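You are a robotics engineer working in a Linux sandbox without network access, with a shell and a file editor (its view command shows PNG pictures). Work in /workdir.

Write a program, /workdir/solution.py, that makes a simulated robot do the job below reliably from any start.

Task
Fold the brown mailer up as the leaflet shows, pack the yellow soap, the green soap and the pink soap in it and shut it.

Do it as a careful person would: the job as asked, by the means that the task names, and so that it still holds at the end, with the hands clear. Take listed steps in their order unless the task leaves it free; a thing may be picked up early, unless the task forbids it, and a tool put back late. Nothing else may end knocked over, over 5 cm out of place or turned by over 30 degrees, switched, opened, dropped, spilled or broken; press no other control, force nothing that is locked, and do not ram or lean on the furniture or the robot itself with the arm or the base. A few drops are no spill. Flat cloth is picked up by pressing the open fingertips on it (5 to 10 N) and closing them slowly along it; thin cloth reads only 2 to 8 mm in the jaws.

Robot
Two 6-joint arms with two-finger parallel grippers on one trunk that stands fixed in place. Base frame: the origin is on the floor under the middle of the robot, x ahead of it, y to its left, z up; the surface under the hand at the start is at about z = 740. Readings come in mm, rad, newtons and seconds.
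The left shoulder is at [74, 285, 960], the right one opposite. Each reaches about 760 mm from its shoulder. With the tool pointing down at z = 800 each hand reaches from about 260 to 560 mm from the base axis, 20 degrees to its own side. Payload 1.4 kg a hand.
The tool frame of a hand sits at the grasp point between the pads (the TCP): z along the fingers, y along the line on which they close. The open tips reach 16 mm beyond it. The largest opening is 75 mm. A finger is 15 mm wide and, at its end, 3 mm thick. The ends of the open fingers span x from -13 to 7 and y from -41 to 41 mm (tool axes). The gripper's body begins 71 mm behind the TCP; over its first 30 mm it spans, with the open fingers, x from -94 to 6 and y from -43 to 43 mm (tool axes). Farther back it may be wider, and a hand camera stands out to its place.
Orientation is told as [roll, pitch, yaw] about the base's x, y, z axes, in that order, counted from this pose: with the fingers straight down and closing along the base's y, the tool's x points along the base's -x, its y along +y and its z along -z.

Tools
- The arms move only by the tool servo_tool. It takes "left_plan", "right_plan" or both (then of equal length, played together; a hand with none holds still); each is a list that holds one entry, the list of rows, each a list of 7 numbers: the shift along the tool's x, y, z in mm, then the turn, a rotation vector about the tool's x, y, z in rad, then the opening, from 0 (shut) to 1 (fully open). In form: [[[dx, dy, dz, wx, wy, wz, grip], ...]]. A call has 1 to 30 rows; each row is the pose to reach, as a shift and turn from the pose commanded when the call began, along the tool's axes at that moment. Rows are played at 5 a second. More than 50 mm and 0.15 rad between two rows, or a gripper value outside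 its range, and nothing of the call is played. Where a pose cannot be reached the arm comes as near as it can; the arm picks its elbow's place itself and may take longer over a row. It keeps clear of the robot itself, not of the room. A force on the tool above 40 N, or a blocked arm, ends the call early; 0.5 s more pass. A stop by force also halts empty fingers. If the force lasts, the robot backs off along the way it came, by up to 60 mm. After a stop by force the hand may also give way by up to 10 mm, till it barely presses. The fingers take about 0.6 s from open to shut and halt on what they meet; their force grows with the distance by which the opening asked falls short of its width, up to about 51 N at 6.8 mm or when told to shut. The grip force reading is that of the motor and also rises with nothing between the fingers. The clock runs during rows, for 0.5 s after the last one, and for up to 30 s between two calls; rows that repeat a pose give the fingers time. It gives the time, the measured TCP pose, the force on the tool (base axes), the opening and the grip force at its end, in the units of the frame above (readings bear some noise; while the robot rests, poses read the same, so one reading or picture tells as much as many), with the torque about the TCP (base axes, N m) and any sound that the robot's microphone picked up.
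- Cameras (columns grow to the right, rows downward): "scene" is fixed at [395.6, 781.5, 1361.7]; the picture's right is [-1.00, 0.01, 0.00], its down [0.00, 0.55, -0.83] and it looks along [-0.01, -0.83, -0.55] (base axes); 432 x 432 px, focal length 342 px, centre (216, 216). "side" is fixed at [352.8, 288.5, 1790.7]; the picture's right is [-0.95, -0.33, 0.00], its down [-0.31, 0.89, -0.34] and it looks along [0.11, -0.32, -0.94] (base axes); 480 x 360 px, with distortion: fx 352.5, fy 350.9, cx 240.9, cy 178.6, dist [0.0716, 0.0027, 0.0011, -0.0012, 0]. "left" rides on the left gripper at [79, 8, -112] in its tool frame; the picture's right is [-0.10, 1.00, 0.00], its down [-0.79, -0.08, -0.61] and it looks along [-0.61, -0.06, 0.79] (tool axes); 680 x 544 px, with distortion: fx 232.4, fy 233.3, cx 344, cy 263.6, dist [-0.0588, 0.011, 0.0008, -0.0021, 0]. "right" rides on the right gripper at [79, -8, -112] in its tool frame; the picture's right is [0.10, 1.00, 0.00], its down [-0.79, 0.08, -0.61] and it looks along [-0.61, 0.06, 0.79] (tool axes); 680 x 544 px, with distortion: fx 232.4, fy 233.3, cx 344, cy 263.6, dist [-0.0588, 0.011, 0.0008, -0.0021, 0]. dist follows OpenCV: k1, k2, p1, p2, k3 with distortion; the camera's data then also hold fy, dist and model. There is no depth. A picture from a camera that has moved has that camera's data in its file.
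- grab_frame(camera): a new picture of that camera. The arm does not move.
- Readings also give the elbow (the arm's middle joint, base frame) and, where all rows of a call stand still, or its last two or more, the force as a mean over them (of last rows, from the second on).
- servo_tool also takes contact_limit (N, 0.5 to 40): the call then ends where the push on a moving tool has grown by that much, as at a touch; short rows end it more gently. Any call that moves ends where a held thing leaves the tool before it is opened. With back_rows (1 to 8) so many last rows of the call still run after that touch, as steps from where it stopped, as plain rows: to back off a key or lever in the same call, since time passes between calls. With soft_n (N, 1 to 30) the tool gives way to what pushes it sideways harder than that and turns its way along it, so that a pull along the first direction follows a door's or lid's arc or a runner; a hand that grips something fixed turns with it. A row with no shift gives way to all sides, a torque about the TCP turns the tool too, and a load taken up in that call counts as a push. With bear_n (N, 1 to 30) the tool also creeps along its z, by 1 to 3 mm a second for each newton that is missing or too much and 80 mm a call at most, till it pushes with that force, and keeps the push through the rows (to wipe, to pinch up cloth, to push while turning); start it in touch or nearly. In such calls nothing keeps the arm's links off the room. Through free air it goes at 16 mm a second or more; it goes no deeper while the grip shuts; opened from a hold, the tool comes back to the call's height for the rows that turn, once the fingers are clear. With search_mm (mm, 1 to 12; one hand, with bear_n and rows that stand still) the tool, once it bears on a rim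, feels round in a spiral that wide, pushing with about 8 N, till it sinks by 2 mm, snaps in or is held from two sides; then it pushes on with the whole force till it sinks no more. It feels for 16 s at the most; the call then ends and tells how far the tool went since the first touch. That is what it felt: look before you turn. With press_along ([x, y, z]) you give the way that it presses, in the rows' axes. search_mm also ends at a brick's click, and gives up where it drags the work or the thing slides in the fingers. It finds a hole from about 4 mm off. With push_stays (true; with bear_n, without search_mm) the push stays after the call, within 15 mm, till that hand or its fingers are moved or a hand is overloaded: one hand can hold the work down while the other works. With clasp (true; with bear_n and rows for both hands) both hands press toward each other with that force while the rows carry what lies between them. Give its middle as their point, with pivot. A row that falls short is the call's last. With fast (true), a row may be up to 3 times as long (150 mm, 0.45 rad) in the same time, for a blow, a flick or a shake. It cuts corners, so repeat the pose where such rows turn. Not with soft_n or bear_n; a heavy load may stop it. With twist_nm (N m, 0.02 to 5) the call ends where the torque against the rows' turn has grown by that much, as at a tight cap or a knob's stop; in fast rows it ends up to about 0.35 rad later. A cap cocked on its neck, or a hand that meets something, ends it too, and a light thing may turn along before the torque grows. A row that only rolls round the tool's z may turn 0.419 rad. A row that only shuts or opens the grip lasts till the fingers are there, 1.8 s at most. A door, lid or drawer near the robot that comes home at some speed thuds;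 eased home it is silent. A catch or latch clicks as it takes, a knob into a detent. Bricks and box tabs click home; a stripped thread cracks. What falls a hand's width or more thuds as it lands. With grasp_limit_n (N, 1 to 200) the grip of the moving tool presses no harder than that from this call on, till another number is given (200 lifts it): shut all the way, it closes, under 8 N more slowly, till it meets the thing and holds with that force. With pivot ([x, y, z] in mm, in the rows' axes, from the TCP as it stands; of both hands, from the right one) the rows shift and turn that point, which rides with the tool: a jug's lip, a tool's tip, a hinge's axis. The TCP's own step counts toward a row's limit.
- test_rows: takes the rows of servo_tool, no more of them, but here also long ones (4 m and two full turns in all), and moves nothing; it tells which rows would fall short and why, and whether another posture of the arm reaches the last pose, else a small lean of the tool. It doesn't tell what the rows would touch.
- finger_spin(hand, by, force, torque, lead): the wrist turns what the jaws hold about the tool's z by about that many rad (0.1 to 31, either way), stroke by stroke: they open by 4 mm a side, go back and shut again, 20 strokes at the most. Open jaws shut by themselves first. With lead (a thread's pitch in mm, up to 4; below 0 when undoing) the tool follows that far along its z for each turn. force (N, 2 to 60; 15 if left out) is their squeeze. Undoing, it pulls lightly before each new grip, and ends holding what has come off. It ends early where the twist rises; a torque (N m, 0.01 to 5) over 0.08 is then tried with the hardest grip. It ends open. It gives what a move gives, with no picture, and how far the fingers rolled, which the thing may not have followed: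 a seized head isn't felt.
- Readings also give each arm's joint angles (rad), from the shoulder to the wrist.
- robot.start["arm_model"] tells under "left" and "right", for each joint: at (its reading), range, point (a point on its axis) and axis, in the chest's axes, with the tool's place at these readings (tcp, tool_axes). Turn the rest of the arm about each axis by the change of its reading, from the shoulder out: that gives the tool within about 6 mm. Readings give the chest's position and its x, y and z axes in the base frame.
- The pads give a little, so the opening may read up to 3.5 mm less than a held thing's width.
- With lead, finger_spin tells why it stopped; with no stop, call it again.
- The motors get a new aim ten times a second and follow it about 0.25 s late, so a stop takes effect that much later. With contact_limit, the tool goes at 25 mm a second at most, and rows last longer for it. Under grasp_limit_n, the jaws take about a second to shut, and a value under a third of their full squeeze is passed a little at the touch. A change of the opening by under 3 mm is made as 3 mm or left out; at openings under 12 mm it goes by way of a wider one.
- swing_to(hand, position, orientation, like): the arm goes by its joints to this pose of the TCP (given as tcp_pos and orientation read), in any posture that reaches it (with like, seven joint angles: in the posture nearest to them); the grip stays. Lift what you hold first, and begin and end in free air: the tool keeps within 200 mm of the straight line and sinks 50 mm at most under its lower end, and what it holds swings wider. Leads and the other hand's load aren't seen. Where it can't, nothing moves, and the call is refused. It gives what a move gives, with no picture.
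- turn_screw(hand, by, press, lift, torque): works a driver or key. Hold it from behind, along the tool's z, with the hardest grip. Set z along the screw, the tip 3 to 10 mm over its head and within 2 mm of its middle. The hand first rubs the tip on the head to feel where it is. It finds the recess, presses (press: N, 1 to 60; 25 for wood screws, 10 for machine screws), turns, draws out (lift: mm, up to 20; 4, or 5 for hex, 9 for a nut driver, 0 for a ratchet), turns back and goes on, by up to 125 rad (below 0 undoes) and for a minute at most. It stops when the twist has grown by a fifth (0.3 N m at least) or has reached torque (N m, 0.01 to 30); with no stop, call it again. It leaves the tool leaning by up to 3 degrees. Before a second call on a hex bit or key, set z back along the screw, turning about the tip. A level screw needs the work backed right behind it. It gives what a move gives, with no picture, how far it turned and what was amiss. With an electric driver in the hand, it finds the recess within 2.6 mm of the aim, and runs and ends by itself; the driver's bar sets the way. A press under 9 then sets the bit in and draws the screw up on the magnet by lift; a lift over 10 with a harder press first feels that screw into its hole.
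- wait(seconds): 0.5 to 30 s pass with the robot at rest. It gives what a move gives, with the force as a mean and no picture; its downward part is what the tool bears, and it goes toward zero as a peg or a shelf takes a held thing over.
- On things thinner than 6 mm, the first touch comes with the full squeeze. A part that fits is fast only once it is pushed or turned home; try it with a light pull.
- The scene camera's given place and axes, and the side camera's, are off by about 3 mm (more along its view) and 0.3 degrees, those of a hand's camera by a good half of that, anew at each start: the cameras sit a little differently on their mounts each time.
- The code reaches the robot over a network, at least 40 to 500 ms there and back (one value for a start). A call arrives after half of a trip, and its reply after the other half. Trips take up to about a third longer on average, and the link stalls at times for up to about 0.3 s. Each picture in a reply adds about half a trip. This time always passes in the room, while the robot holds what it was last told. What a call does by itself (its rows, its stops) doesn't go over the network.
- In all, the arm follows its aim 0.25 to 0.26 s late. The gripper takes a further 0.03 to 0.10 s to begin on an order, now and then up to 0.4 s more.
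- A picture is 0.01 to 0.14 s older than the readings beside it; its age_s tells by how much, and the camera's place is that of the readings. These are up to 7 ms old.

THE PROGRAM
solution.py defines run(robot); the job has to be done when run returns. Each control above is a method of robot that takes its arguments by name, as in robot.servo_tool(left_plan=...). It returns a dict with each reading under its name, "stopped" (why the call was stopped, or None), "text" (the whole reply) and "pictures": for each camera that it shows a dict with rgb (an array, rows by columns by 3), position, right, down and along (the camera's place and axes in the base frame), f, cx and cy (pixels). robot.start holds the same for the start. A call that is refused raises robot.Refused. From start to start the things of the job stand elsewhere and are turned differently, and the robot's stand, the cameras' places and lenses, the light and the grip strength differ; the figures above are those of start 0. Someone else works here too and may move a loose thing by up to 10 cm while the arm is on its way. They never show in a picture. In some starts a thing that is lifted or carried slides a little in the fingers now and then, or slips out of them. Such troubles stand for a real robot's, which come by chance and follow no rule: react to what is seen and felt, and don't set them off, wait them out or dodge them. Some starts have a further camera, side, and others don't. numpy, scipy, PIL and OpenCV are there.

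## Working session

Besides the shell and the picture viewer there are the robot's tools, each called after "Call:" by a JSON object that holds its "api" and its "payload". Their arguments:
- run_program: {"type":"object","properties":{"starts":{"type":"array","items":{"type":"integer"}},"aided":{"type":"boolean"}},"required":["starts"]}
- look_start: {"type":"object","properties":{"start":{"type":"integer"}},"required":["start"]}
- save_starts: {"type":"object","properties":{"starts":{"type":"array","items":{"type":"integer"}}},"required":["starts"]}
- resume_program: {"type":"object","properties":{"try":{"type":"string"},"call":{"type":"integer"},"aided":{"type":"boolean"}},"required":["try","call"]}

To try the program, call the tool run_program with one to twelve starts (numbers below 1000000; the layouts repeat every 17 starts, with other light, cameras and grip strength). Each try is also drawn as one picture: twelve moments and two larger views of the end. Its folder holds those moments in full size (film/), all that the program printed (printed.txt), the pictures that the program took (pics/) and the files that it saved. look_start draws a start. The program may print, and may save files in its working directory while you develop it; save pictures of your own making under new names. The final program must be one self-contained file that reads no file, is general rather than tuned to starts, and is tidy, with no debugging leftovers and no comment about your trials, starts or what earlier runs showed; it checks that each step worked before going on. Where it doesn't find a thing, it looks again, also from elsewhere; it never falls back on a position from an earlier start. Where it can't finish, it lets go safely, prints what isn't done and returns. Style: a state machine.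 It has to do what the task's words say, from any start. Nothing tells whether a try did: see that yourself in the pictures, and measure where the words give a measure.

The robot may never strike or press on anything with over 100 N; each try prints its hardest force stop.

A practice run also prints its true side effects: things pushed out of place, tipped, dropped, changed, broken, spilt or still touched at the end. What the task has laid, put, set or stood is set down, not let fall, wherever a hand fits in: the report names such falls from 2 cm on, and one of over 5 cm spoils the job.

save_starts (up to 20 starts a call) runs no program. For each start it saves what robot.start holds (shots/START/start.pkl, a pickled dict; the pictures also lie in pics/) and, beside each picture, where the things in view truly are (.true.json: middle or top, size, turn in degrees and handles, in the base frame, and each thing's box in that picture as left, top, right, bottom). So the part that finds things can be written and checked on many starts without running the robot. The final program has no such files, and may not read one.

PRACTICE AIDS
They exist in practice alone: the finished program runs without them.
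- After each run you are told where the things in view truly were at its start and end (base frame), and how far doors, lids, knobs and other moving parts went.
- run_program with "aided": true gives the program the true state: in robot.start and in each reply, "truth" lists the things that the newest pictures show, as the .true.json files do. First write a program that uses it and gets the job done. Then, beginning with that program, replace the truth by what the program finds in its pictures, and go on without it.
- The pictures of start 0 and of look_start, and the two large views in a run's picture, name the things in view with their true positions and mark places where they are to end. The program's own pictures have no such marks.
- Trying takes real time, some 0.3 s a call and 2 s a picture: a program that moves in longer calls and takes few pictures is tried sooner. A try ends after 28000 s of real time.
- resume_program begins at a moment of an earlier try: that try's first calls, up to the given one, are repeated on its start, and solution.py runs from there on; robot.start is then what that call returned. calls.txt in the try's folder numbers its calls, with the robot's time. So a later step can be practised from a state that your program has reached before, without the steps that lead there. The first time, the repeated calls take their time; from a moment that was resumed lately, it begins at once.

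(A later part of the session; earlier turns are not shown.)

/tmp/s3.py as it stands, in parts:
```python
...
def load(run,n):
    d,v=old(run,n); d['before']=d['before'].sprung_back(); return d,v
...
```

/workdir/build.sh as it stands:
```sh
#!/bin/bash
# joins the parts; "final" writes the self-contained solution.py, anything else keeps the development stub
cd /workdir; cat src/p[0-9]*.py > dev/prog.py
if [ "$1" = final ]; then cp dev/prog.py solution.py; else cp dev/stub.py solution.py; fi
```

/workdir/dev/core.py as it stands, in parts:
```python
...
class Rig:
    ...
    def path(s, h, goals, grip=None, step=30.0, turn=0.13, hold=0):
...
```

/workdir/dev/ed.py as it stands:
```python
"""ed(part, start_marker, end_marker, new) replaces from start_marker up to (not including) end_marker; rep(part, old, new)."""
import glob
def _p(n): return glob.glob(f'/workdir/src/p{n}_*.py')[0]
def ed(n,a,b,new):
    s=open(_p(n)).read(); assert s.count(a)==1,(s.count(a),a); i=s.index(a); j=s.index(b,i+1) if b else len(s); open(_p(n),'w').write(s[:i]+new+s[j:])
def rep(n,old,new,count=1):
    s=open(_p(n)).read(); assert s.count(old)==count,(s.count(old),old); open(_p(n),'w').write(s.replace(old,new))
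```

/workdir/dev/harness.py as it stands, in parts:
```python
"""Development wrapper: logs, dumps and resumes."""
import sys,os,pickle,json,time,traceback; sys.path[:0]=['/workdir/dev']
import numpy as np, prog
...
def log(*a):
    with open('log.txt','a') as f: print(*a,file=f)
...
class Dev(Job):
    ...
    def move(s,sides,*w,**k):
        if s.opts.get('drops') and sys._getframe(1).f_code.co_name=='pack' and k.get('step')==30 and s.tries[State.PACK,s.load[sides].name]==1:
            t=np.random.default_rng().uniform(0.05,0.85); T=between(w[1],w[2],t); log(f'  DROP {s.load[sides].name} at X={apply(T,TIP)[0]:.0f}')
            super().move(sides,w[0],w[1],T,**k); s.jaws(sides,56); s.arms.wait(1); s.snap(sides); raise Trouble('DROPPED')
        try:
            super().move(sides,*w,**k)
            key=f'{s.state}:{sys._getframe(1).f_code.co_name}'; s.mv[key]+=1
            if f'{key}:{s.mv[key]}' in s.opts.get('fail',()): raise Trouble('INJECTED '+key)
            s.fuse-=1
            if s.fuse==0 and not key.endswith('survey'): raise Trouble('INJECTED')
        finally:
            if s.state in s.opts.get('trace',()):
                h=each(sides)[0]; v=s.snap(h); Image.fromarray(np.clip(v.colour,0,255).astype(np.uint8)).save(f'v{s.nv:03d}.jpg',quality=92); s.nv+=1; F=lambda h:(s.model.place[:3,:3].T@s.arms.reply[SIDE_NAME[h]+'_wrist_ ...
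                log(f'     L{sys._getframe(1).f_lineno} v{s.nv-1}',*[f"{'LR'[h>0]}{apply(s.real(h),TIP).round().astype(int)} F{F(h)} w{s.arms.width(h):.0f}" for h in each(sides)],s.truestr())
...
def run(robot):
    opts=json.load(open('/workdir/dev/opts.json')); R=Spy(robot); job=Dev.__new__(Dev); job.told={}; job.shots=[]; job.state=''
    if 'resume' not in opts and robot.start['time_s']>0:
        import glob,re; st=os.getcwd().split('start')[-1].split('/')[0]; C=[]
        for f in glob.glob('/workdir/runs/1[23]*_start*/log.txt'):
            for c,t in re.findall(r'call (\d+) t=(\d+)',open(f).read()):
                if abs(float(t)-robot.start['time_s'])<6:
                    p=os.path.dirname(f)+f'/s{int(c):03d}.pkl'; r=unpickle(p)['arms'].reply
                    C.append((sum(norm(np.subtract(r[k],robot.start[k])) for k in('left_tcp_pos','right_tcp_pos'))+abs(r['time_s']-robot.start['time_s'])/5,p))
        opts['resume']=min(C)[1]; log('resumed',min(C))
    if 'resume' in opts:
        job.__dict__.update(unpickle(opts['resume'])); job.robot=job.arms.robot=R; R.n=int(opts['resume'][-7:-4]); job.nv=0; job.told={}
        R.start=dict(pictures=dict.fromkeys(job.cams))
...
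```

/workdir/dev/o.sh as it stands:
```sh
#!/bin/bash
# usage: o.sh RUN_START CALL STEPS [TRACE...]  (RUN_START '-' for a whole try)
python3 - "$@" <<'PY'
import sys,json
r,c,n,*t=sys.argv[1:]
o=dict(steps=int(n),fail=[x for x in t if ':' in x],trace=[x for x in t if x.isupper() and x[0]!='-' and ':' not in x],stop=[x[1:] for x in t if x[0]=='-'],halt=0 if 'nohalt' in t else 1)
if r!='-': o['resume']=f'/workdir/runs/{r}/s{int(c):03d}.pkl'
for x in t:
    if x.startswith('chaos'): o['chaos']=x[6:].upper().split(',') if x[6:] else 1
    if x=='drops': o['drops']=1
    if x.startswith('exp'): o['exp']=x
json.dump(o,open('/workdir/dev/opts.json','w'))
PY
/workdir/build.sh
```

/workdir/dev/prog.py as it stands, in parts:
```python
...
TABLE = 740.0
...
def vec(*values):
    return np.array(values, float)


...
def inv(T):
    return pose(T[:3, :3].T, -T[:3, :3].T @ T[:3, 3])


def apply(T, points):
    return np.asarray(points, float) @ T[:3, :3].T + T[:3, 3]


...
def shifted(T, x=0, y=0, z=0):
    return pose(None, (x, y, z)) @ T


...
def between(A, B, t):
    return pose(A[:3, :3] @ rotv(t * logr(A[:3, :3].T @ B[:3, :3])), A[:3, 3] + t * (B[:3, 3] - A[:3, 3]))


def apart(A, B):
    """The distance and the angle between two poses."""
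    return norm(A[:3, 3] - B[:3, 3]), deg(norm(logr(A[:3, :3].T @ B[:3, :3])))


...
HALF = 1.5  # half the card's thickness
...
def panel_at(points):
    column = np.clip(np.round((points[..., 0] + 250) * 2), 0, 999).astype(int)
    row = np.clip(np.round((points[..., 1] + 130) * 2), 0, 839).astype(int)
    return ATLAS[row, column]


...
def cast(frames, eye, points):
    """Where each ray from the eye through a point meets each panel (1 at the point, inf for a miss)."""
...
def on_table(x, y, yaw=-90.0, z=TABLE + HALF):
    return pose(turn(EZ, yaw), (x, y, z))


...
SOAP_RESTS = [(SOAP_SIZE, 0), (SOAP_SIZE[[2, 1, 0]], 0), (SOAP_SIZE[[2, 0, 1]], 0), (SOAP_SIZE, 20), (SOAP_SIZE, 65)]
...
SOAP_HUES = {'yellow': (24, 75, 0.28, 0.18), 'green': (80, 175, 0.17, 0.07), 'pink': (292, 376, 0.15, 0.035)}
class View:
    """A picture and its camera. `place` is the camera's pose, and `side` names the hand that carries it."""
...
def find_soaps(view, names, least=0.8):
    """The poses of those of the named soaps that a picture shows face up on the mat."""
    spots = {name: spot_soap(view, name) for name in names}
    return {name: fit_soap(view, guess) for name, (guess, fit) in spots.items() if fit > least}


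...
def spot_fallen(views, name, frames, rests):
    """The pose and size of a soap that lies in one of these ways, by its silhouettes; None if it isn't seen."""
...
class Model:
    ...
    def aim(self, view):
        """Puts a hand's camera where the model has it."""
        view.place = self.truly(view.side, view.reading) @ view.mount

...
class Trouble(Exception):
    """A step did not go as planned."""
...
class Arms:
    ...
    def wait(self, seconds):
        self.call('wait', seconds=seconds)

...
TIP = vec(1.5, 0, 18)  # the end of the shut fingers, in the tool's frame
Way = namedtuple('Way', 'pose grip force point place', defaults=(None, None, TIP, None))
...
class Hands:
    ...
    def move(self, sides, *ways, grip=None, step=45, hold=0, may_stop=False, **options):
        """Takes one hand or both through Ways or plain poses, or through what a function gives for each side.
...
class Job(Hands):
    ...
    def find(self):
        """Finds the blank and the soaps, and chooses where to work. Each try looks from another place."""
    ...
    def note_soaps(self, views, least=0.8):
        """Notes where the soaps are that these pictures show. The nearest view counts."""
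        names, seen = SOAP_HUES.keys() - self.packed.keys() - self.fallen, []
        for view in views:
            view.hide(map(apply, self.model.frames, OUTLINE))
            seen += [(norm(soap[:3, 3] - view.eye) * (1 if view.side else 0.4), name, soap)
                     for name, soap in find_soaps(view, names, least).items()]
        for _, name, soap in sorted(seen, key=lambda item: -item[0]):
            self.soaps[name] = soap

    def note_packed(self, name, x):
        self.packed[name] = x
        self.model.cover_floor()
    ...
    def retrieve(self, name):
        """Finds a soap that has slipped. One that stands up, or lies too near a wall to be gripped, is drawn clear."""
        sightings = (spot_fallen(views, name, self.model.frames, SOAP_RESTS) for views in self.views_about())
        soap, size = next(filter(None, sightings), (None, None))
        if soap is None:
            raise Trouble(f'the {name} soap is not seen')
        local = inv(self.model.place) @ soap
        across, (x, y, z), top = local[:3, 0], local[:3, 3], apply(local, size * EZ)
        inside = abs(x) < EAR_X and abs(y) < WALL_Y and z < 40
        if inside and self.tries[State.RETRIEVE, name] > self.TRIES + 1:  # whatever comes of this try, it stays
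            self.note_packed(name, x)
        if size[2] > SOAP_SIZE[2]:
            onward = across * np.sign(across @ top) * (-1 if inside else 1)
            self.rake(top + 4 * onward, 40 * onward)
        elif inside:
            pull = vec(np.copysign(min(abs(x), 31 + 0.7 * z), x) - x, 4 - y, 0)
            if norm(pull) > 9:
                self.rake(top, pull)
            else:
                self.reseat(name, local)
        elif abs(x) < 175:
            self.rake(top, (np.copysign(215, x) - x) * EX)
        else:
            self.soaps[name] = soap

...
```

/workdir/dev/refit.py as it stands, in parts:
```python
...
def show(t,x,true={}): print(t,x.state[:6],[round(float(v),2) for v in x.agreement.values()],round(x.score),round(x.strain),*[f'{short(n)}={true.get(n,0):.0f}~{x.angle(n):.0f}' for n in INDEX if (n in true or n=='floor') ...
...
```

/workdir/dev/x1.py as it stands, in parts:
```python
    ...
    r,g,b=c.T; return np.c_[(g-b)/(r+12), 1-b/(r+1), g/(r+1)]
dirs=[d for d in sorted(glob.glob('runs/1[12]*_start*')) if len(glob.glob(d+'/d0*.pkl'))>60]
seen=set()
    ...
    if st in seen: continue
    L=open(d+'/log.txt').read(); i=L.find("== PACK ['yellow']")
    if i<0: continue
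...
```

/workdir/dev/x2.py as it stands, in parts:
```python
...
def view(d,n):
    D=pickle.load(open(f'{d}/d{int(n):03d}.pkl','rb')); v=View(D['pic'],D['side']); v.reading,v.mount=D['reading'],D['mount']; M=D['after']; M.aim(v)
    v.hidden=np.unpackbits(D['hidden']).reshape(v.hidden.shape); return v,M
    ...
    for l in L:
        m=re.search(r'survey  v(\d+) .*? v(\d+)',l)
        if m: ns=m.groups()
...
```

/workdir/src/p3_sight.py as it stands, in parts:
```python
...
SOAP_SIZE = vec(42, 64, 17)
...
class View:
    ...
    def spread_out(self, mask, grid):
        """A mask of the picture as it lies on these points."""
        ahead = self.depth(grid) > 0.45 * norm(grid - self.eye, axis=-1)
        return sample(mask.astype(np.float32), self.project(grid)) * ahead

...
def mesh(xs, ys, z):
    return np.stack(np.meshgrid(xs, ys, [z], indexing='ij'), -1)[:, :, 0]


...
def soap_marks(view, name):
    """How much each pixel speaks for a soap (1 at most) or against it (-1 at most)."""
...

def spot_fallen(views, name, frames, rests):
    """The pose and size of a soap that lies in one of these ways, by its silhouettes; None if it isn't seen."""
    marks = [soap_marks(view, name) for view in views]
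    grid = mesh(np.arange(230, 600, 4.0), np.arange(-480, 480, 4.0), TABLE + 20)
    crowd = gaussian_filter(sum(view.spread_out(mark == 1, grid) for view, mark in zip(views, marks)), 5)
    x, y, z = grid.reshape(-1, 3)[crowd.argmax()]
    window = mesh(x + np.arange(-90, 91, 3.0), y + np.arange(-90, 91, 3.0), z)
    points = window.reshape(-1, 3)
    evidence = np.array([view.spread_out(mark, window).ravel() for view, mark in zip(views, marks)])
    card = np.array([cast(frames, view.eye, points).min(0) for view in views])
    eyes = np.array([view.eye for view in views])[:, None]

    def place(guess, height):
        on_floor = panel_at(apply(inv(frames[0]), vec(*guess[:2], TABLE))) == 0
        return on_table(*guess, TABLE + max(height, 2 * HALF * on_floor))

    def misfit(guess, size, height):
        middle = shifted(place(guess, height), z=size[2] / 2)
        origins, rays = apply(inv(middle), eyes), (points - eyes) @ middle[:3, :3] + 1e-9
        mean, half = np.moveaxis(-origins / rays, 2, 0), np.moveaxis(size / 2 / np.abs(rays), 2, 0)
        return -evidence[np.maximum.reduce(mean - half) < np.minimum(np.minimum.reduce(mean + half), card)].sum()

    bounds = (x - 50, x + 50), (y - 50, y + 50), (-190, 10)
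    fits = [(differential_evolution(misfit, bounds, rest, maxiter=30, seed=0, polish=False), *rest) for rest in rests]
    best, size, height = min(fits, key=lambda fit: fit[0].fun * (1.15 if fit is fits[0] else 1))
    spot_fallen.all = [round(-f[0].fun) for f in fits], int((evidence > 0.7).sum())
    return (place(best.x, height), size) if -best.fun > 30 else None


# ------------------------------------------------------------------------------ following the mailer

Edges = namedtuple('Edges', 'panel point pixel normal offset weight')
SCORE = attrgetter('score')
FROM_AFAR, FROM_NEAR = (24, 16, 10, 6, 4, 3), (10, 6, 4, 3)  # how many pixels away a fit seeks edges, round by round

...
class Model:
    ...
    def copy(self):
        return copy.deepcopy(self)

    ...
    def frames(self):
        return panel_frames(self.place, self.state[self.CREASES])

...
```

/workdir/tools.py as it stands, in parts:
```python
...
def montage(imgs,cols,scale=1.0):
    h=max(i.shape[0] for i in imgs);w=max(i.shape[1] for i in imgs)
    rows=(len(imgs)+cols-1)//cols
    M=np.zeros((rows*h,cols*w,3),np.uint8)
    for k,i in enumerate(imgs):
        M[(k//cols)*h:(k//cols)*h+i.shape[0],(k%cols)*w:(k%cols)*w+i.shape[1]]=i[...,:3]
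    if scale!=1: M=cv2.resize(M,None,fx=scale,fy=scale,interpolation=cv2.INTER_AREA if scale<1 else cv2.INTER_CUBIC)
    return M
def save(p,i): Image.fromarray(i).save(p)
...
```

```bash
cd /workdir && python3 - <<'E'
import sys; sys.path.insert(0,'/workdir/dev')
from ed import *
rep(6,'x) - x, 4 - y, 0)','x) - x, 2 - y, 0)')
h=open('/workdir/dev/harness.py').read()
i=h.index("            t=np.random.default_rng().uniform(0.05,0.85)"); j=h.index("        try:\n            super().move(sides,*w,**k)")
h=h[:i]+'''            u=np.random.default_rng().uniform(-0.15,1.1); n=2 if 0<=u<1 else 1 if u<0 else 3; t=u if n==2 else 1+u/.15 if n==1 else (u-1)/.1
            T=between(w[n-1],w[n],t); T2=between(w[n-1],w[n],min(1,t+.12)); log(f'  DROP {s.load[sides].name} at X={apply(T,TIP)[0]:.0f} z={apply(T,TIP)[2]:.0f}')
            super().move(sides,*w[:n],T,Way(T2,56),**k); s.arms.wait(1); raise Trouble('DROPPED')
'''+h[j:]
open('/workdir/dev/harness.py','w').write(h)
E
cat src/p[0-9]*.py > dev/prog.py
cat > dev/x3.py <<'E'
import sys,glob,pickle,re,time; sys.path[:0]=['/workdir/dev']
from prog import *
def view(d,n):
    D=pickle.load(open(f'{d}/d{int(n):03d}.pkl','rb')); v=View(D['pic'],D['side']); v.reading,v.mount=D['reading'],D['mount']; M=D['after']; M.aim(v)
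    v.hidden=np.unpackbits(D['hidden']).reshape(v.hidden.shape); return v,M
def job(a):
    d,neg,pos=a; out=d[-4:]+' shut:'
    (v1,M),(v2,_)=[view(d,n) for n in neg]
    for name in SOAP_HUES:
        r=spot_fallen([v1,v2],name,M.frames,SOAP_RESTS[:2]); out+=f' {name[0]}{max(spot_fallen.all[0])}'+(f"@{apply(inv(M.place),r[0][:3,3]).round()}" if r else '')
    (v1,M),(v2,_)=[view(d,n) for n in pos]; out+='  mat:'
    for name in SOAP_HUES:
        r=spot_fallen([v1,v2],name,M.frames,SOAP_RESTS[:2]); sc=spot_fallen.all[0]
        ref=[find_soaps(v,[name]).get(name) for v in(v1,v2)]; ref=[x for x in ref if x is not None]
        out+=f' {name[0]}{sc}'+(f" d{min(apart(r[0],x)[0] for x in ref):.0f}" if r and ref else ' ?')
    return out
J=[];seen=set()
for d in sorted(glob.glob('runs/1[12]*_start*'))[::-1]:
    st=d.split('start')[1]
    if st in seen or not glob.glob(d+'/d0*.pkl'): continue
    L=open(d+'/log.txt').read(); i=L.find("== PACK ['yellow']")
    if i<0 or 'DONE' not in L: continue
    m=re.findall(r'survey  v(\d+) .*? v(\d+)',L); k=re.findall(r'survey  v(\d+) .*? v(\d+)',L[:i])
    if k: seen.add(st); J.append((d,m[-1],k[-1]))
from multiprocessing import Pool
for o in Pool(2).map(job,J[:24]): print(o)
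E
OMP_NUM_THREADS=1 python3 dev/x3.py
```

```text
1054 shut: y-86 g342@[ 465. -205.   -0.] p342@[ 465. -205.   -0.]  mat: y[313, 0] d8 g[496, 191] d3 p[576, 249] d11
1035 shut: y418@[ 457. -240.    3.] g418@[ 457. -240.    3.] p0  mat: y[435, 142] d2 g[459, 129] d1 p[156, 126] ?
1034 shut: y-73 g47@[ 523. -102.   -3.] p239@[506. 263.  -4.]  mat: y[379, 27] d7 g[464, 189] d10 p[500, 162] d8
1033 shut: y-81 g506@[468. 239.  -2.] p73@[ 513. -120.   -2.]  mat: y[379, 70] d3 g[472, 222] d1 p[557, 183] d5
1031 shut: y3 g414@[510. -50.   0.] p414@[510. -50.   0.]  mat: y[404, 120] d18 g[311, 69] d17 p[113, 90] ?
1030 shut: y3 g5 p284@[ 423. -285.    1.]  mat: y[423, 144] d8 g[579, 250] d10 p[616, 243] d22
1028 shut: y69@[ 463. -210.    0.] g69@[ 463. -210.    0.] p69@[ 463. -210.    0.]  mat: y[405, 74] d2 g[373, 60] d54 p[527, 106] d1
1027 shut: y-89 g417@[ 494. -158.   -1.] p417@[ 494. -158.   -1.]  mat: y[375, 44] d5 g[528, 132] d8 p[102, 80] ?
1026 shut: y-90 g204@[ 477. -210.    0.] p204@[ 477. -210.    0.]  mat: y[384, 62] d10 g[414, 112] d28 p[529, 127] d1
1025 shut: y-82 g138@[ 417. -119.   -1.] p138@[ 417. -119.   -1.]  mat: y[282, 90] d15 g[589, 461] d4 p[359, 266] d10
1024 shut: y-77 g2 p-78  mat: y[411, 80] d1 g[444, 105] d5 p[473, 181] d1
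1023 shut: y-62 g0 p0  mat: y[347, 36] d10 g[375, 124] d11 p[459, 143] d4
1022 shut: y0 g80@[ 470. -221.    1.] p80@[ 470. -221.    1.]  mat: y[403, 59] d5 g[329, 256] d35 p[526, 162] d1
1021 shut: y416@[ 494. -198.   -0.] g416@[ 494. -198.   -0.] p0  mat: y[413, 38] d2 g[514, 178] d4 p[600, 253] d0
1020 shut: y-83 g233@[ 443. -223.   -0.] p233@[ 443. -223.   -0.]  mat: y[220, -11] d10 g[563, 259] d3 p[566, 244] d7
1019 shut: y-81 g381@[ 456. -199.    0.] p381@[ 456. -199.    0.]  mat: y[416, 128] d1 g[329, 29] d56 p[616, 231] d6
1018 shut: y-72 g-46 p417@[ 504. -156.   -1.]  mat: y[444, 68] d7 g[544, 197] d2 p[165, 127] ?
1017 shut: y172@[ 481. -209.    1.] g172@[ 481. -209.    1.] p172@[ 481. -209.    1.]  mat: y[402, 78] d4 g[450, 153] d18 p[613, 227] d1
1016 shut: y91@[ 481. -196.    1.] g91@[ 481. -196.    1.] p91@[ 481. -196.    1.]  mat: y[423, 72] d1 g[513, 190] d3 p[582, 176] d2
1015 shut: y412@[ 491. -196.    0.] g412@[ 491. -196.    0.] p412@[ 491. -196.    0.]  mat: y[392, 57] d2 g[409, 151] d6 p[508, 150] d5
1014 shut: y414@[ 499. -161.    1.] g414@[ 499. -161.    1.] p414@[ 499. -161.    1.]  mat: y[360, 16] d7 g[515, 166] d4 p[67, 55] ?
1013 shut: y-84 g399@[ 485. -202.   -0.] p399@[ 485. -202.   -0.]  mat: y[459, 85] d1 g[538, 167] d3 p[622, 173] d1
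1012 shut: y411@[ 485. -215.    1.] g411@[ 485. -215.    1.] p411@[ 485. -215.    1.]  mat: y[297, 2] d35 g[519, 179] d2 p[530, 187] d5
1011 shut: y63@[ 474. -208.    1.] g63@[ 474. -208.    1.] p63@[ 474. -208.    1.]  mat: y[256, -34] d6 g[436, 163] d8 p[505, 126] d4
```

```bash
cd /workdir && cat > /tmp/e5.py <<'E'
import sys; sys.path.insert(0,'/workdir/dev')
from ed import *
s=open('/workdir/src/p3_sight.py').read()
i=s.index('def spot_fallen'); j=s.index('# ------------------------------------------------------------------------------ following')
s=s[:i]+'''def spot_fallen(views, name, frames, rests):
    """The pose and size of a soap that has come to rest in one of these ways, or None if it isn't seen.

    Rays go through a window round the most colourful place; the soap should meet the right ones before the card does.
    """
    marks = [soap_marks(view, name) for view in views]
    grid = mesh(np.arange(230, 600, 4.0), np.arange(-480, 480, 4.0), TABLE + 20)
    colour = gaussian_filter(sum(view.spread_out(mark == 1, grid) for view, mark in zip(views, marks)), 5)
    x, y, z = grid.reshape(-1, 3)[colour.argmax()]
    window = mesh(x + np.arange(-90, 91, 3.0), y + np.arange(-90, 91, 3.0), z)
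    points, eyes = window.reshape(-1, 3), np.array([view.eye for view in views])[:, None]
    evidence = np.array([view.spread_out(mark, window).ravel() for view, mark in zip(views, marks)])
    card = np.array([cast(frames, view.eye, points).min(0) for view in views])

    def place(guess, height):
        on_floor = panel_at(apply(inv(frames[0]), vec(*guess[:2], TABLE))) == 0
        return on_table(*guess, TABLE + max(height, 2 * HALF * on_floor))

    def covered(soap, size):
        origins, rays = apply(inv(shifted(soap, z=size[2] / 2)), eyes), (points - eyes) @ soap[:3, :3] + 1e-9
        middle, half = np.moveaxis(-origins / rays, 2, 0), np.moveaxis(size / 2 / np.abs(rays), 2, 0)
        return evidence[(middle - half).max(0) < np.minimum((middle + half).min(0), card)]

    def fit(size, height):
        best = differential_evolution(lambda guess: -covered(place(guess, height), size).sum(),
                                      [(x - 50, x + 50), (y - 50, y + 50), (-190, 10)], maxiter=30, seed=0, polish=False)
        return -best.fun * (1.15 if size[2] + height == SOAP_SIZE[2] else 1), place(best.x, height), size

    _, soap, size = max((fit(*rest) for rest in rests), key=lambda found: found[0])
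    spot_fallen.all = round(_), int((covered(soap, size) > 0.7).sum())
    return (soap, size) if (covered(soap, size) > 0.7).sum() > 40 else None


'''+s[j:]
open('/workdir/src/p3_sight.py','w').write(s)
rep(6,'''        names, seen = SOAP_HUES.keys() - self.packed.keys() - self.fallen, []
''','''        names, seen = SOAP_HUES.keys() - self.packed.keys(), []
''')
rep(6,'''key=lambda item: -item[0]):
            self.soaps[name] = soap
''','''key=lambda item: -item[0]):
            if name not in self.fallen or apart(soap, self.model.place)[0] > 195:
                self.soaps[name] = soap
                self.fallen.discard(name)
''')
rep(6,'''"""Notes where the soaps are that these pictures show. The nearest view counts."""''','''"""Notes the soaps that these pictures show face up on the open mat. The nearest view counts."""''')
E
python3 /tmp/e5.py; cat src/p[0-9]*.py > dev/prog.py
sed -i 's/{max(spot_fallen.all\[0\])}/{spot_fallen.all[1]}/; s/sc=spot_fallen.all\[0\]/sc=spot_fallen.all[1]/; s/SOAP_RESTS\[:2\]/SOAP_RESTS[:1]/g' dev/x3.py; OMP_NUM_THREADS=1 python3 dev/x3.py;  OMP_NUM_THREADS=1 python3 dev/x2.py 125 | sed 's/.*->//' | tr '\n' ';'
```

```text
1054 shut: y0 g0 p0  mat: y252 d8 g372 d3 p415 d11
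1035 shut: y0 g0 p0  mat: y243 d2 g386 d1 p135 ?
1034 shut: y0 g0 p0  mat: y238 d7 g346 d10 p428 d8
1033 shut: y0 g0 p0  mat: y240 d3 g309 d1 p403 d5
1031 shut: y0 g0 p0  mat: y222 d18 g357 d17 p106 ?
1030 shut: y0 g0 p0  mat: y288 d8 g421 d10 p442 d22
1028 shut: y0 g0 p0  mat: y225 d2 g254 d54 p390 d1
1027 shut: y0 g0 p0  mat: y260 d5 g379 d8 p99 ?
1026 shut: y0 g0 p0  mat: y213 d10 g267 d28 p387 d1
1025 shut: y0 g0 p0  mat: y164 d15 g491 d4 p433 d10
1024 shut: y0 g0 p0  mat: y234 d1 g313 d5 p333 d1
1023 shut: y0 g0 p0  mat: y241 d10 g251 d11 p367 d4
1022 shut: y0 g0 p0  mat: y255 d5 g212 d35 p353 d1
1021 shut: y0 g0 p0  mat: y235 d2 g364 d4 p408 d0
1020 shut: y0 g0 p0  mat: y275 d10 g417 d3 p402 d7
1019 shut: y0 g0 p0  mat: y253 d1 g242 d56 p409 d6
1018 shut: y0 g0 p0  mat: y255 d7 g410 d2 p129 ?
1017 shut: y0 g0 p0  mat: y215 d4 g321 d18 p427 d1
1016 shut: y0 g0 p0  mat: y261 d1 g327 d3 p400 d2
1015 shut: y0 g0 p0  mat: y258 d2 g317 d6 p342 d5
1014 shut: y0 g0 p0  mat: y206 d7 g348 d4 p65 ?
1013 shut: y0 g0 p0  mat: y290 d1 g374 d3 p466 d1
1012 shut: y0 g0 p0  mat: y162 d35 g353 d2 p345 d5
1011 shut: y0 g0 p0  mat: y242 d6 g315 d8 p434 d4
 [-62. -15.  10.] yaw-92 h17 (389, 357) 13.6s; [ 87. -22.  72.] yaw-90 h17 (458, 332) 19.8s; [41. -6. 34.] yaw-6 h64 (475, 437) 14.0s; [-44. -15.  10.] yaw-86 h17 (514, 467) 16.5s; [185. -22.   7.] yaw-90 h17 (371, 273) 22.3s; [55.  2. 10.] yaw-87 h17 (379, 239) 15.4s; [286.  67.   7.] yaw-99 h17 (614, 422) 21.3s; [-51.   6.  27.] yaw-90 h17 (513, 403) 15.2s; [-142.  -23.    8.] yaw-94 h17 (368, 311) 19.6s; [-67. -13.  27.] yaw-99 h17 (239, 212) 16.6s; [128. -12.   7.] yaw-104 h17 (269, 160) 20.9s; [-154.   -9.    7.] yaw-142 h17 (344, 294) 21.5s; [-303.  -28.    7.] yaw-89 h17 (460, 225) 17.9s; [-154.  -19.    7.] yaw-83 h17 (271, 156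) 21.7s; [-55.   6.  10.] yaw-86 h17 (375, 222) 17.8s; [400.  45.   6.] yaw-90 h17 (539, 342) 19.9s; [303. -17.   6.] yaw-86 h17 (594, 354) 15.6s; [140. -24.  20.] yaw-91 h42 (337, 276) 14.1s;
```

```bash
cd /workdir && cat > dev/x4.py <<'E'
import sys; sys.argv=['','']; src=open('/workdir/dev/x3.py').read().split('from multiprocessing')[0]; exec(src)
np.set_printoptions(precision=0,suppress=True)
sys.path.insert(0,'/workdir'); from tools import save,montage
ims=[]
for d,neg,pos in J:
    if d[-4:] in('1028','1019','1012'):
        name='yellow' if d[-4:]=='1012' else 'green'
        (v1,M),(v2,_)=[view(d,n) for n in pos]
        r=spot_fallen([v1,v2],name,M.frames,SOAP_RESTS[:1]); print(d,r[0][:3,3],[find_soaps(v,[name]).get(name,np.zeros((4,4)))[:3,3] for v in(v1,v2)],[(spot_fallen([v],name,M.frames,SOAP_RESTS[:1]) or [np.zeros((4,4))])[0][:3,3] for v in(v1,v2)])
        for v in(v1,v2):
            i=np.clip(v.colour,0,255).astype(np.uint8); i[soap_marks(v,name)==1]=(255,0,0); ims.append(i[:330,:].copy())
save('/workdir/tmp/m.png',montage(ims,2))
E
OMP_NUM_THREADS=1 python3 dev/x4.py
```

```text
runs/120_start1028 [ 352. -388.  740.] [array([0., 0., 0.]), array([ 359., -437.,  718.])] [array([ 361., -397.,  740.]), array([ 353., -389.,  740.])]
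runs/119_start1019 [ 371. -443.  740.] [array([0., 0., 0.]), array([ 379., -494.,  720.])] [array([0., 0., 0.]), array([ 371., -443.,  740.])]
runs/119_start1012 [368. 390. 740.] [array([374., 421., 726.]), array([0., 0., 0.])] [array([368., 390., 740.]), array([367., 390., 740.])]
```

View /workdir/tmp/m.png

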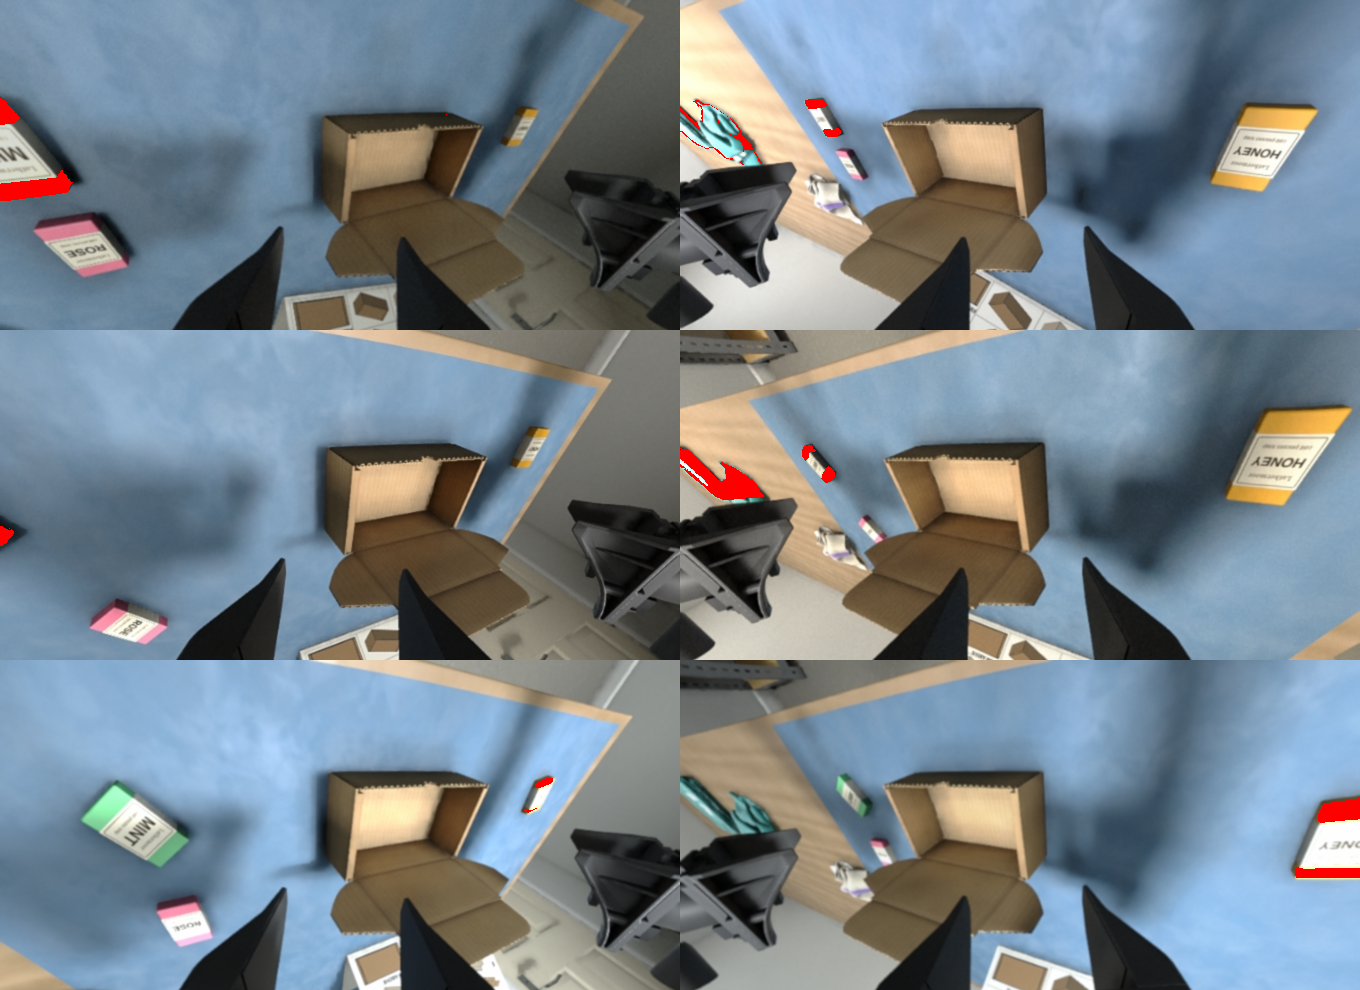

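```bash
cd /workdir && python3 - <<'E'
import sys; sys.path.insert(0,'/workdir/dev')
from ed import *
rep(6,'''        for _, name, soap in sorted(seen, key=lambda item: -item[0]):
''','''        for name, soap in {name: soap for _, name, soap in sorted(seen, key=lambda item: -item[0])}.items():
''')
E
dev/o.sh - 0 70 nohalt drops
```

```text
(no output)
```

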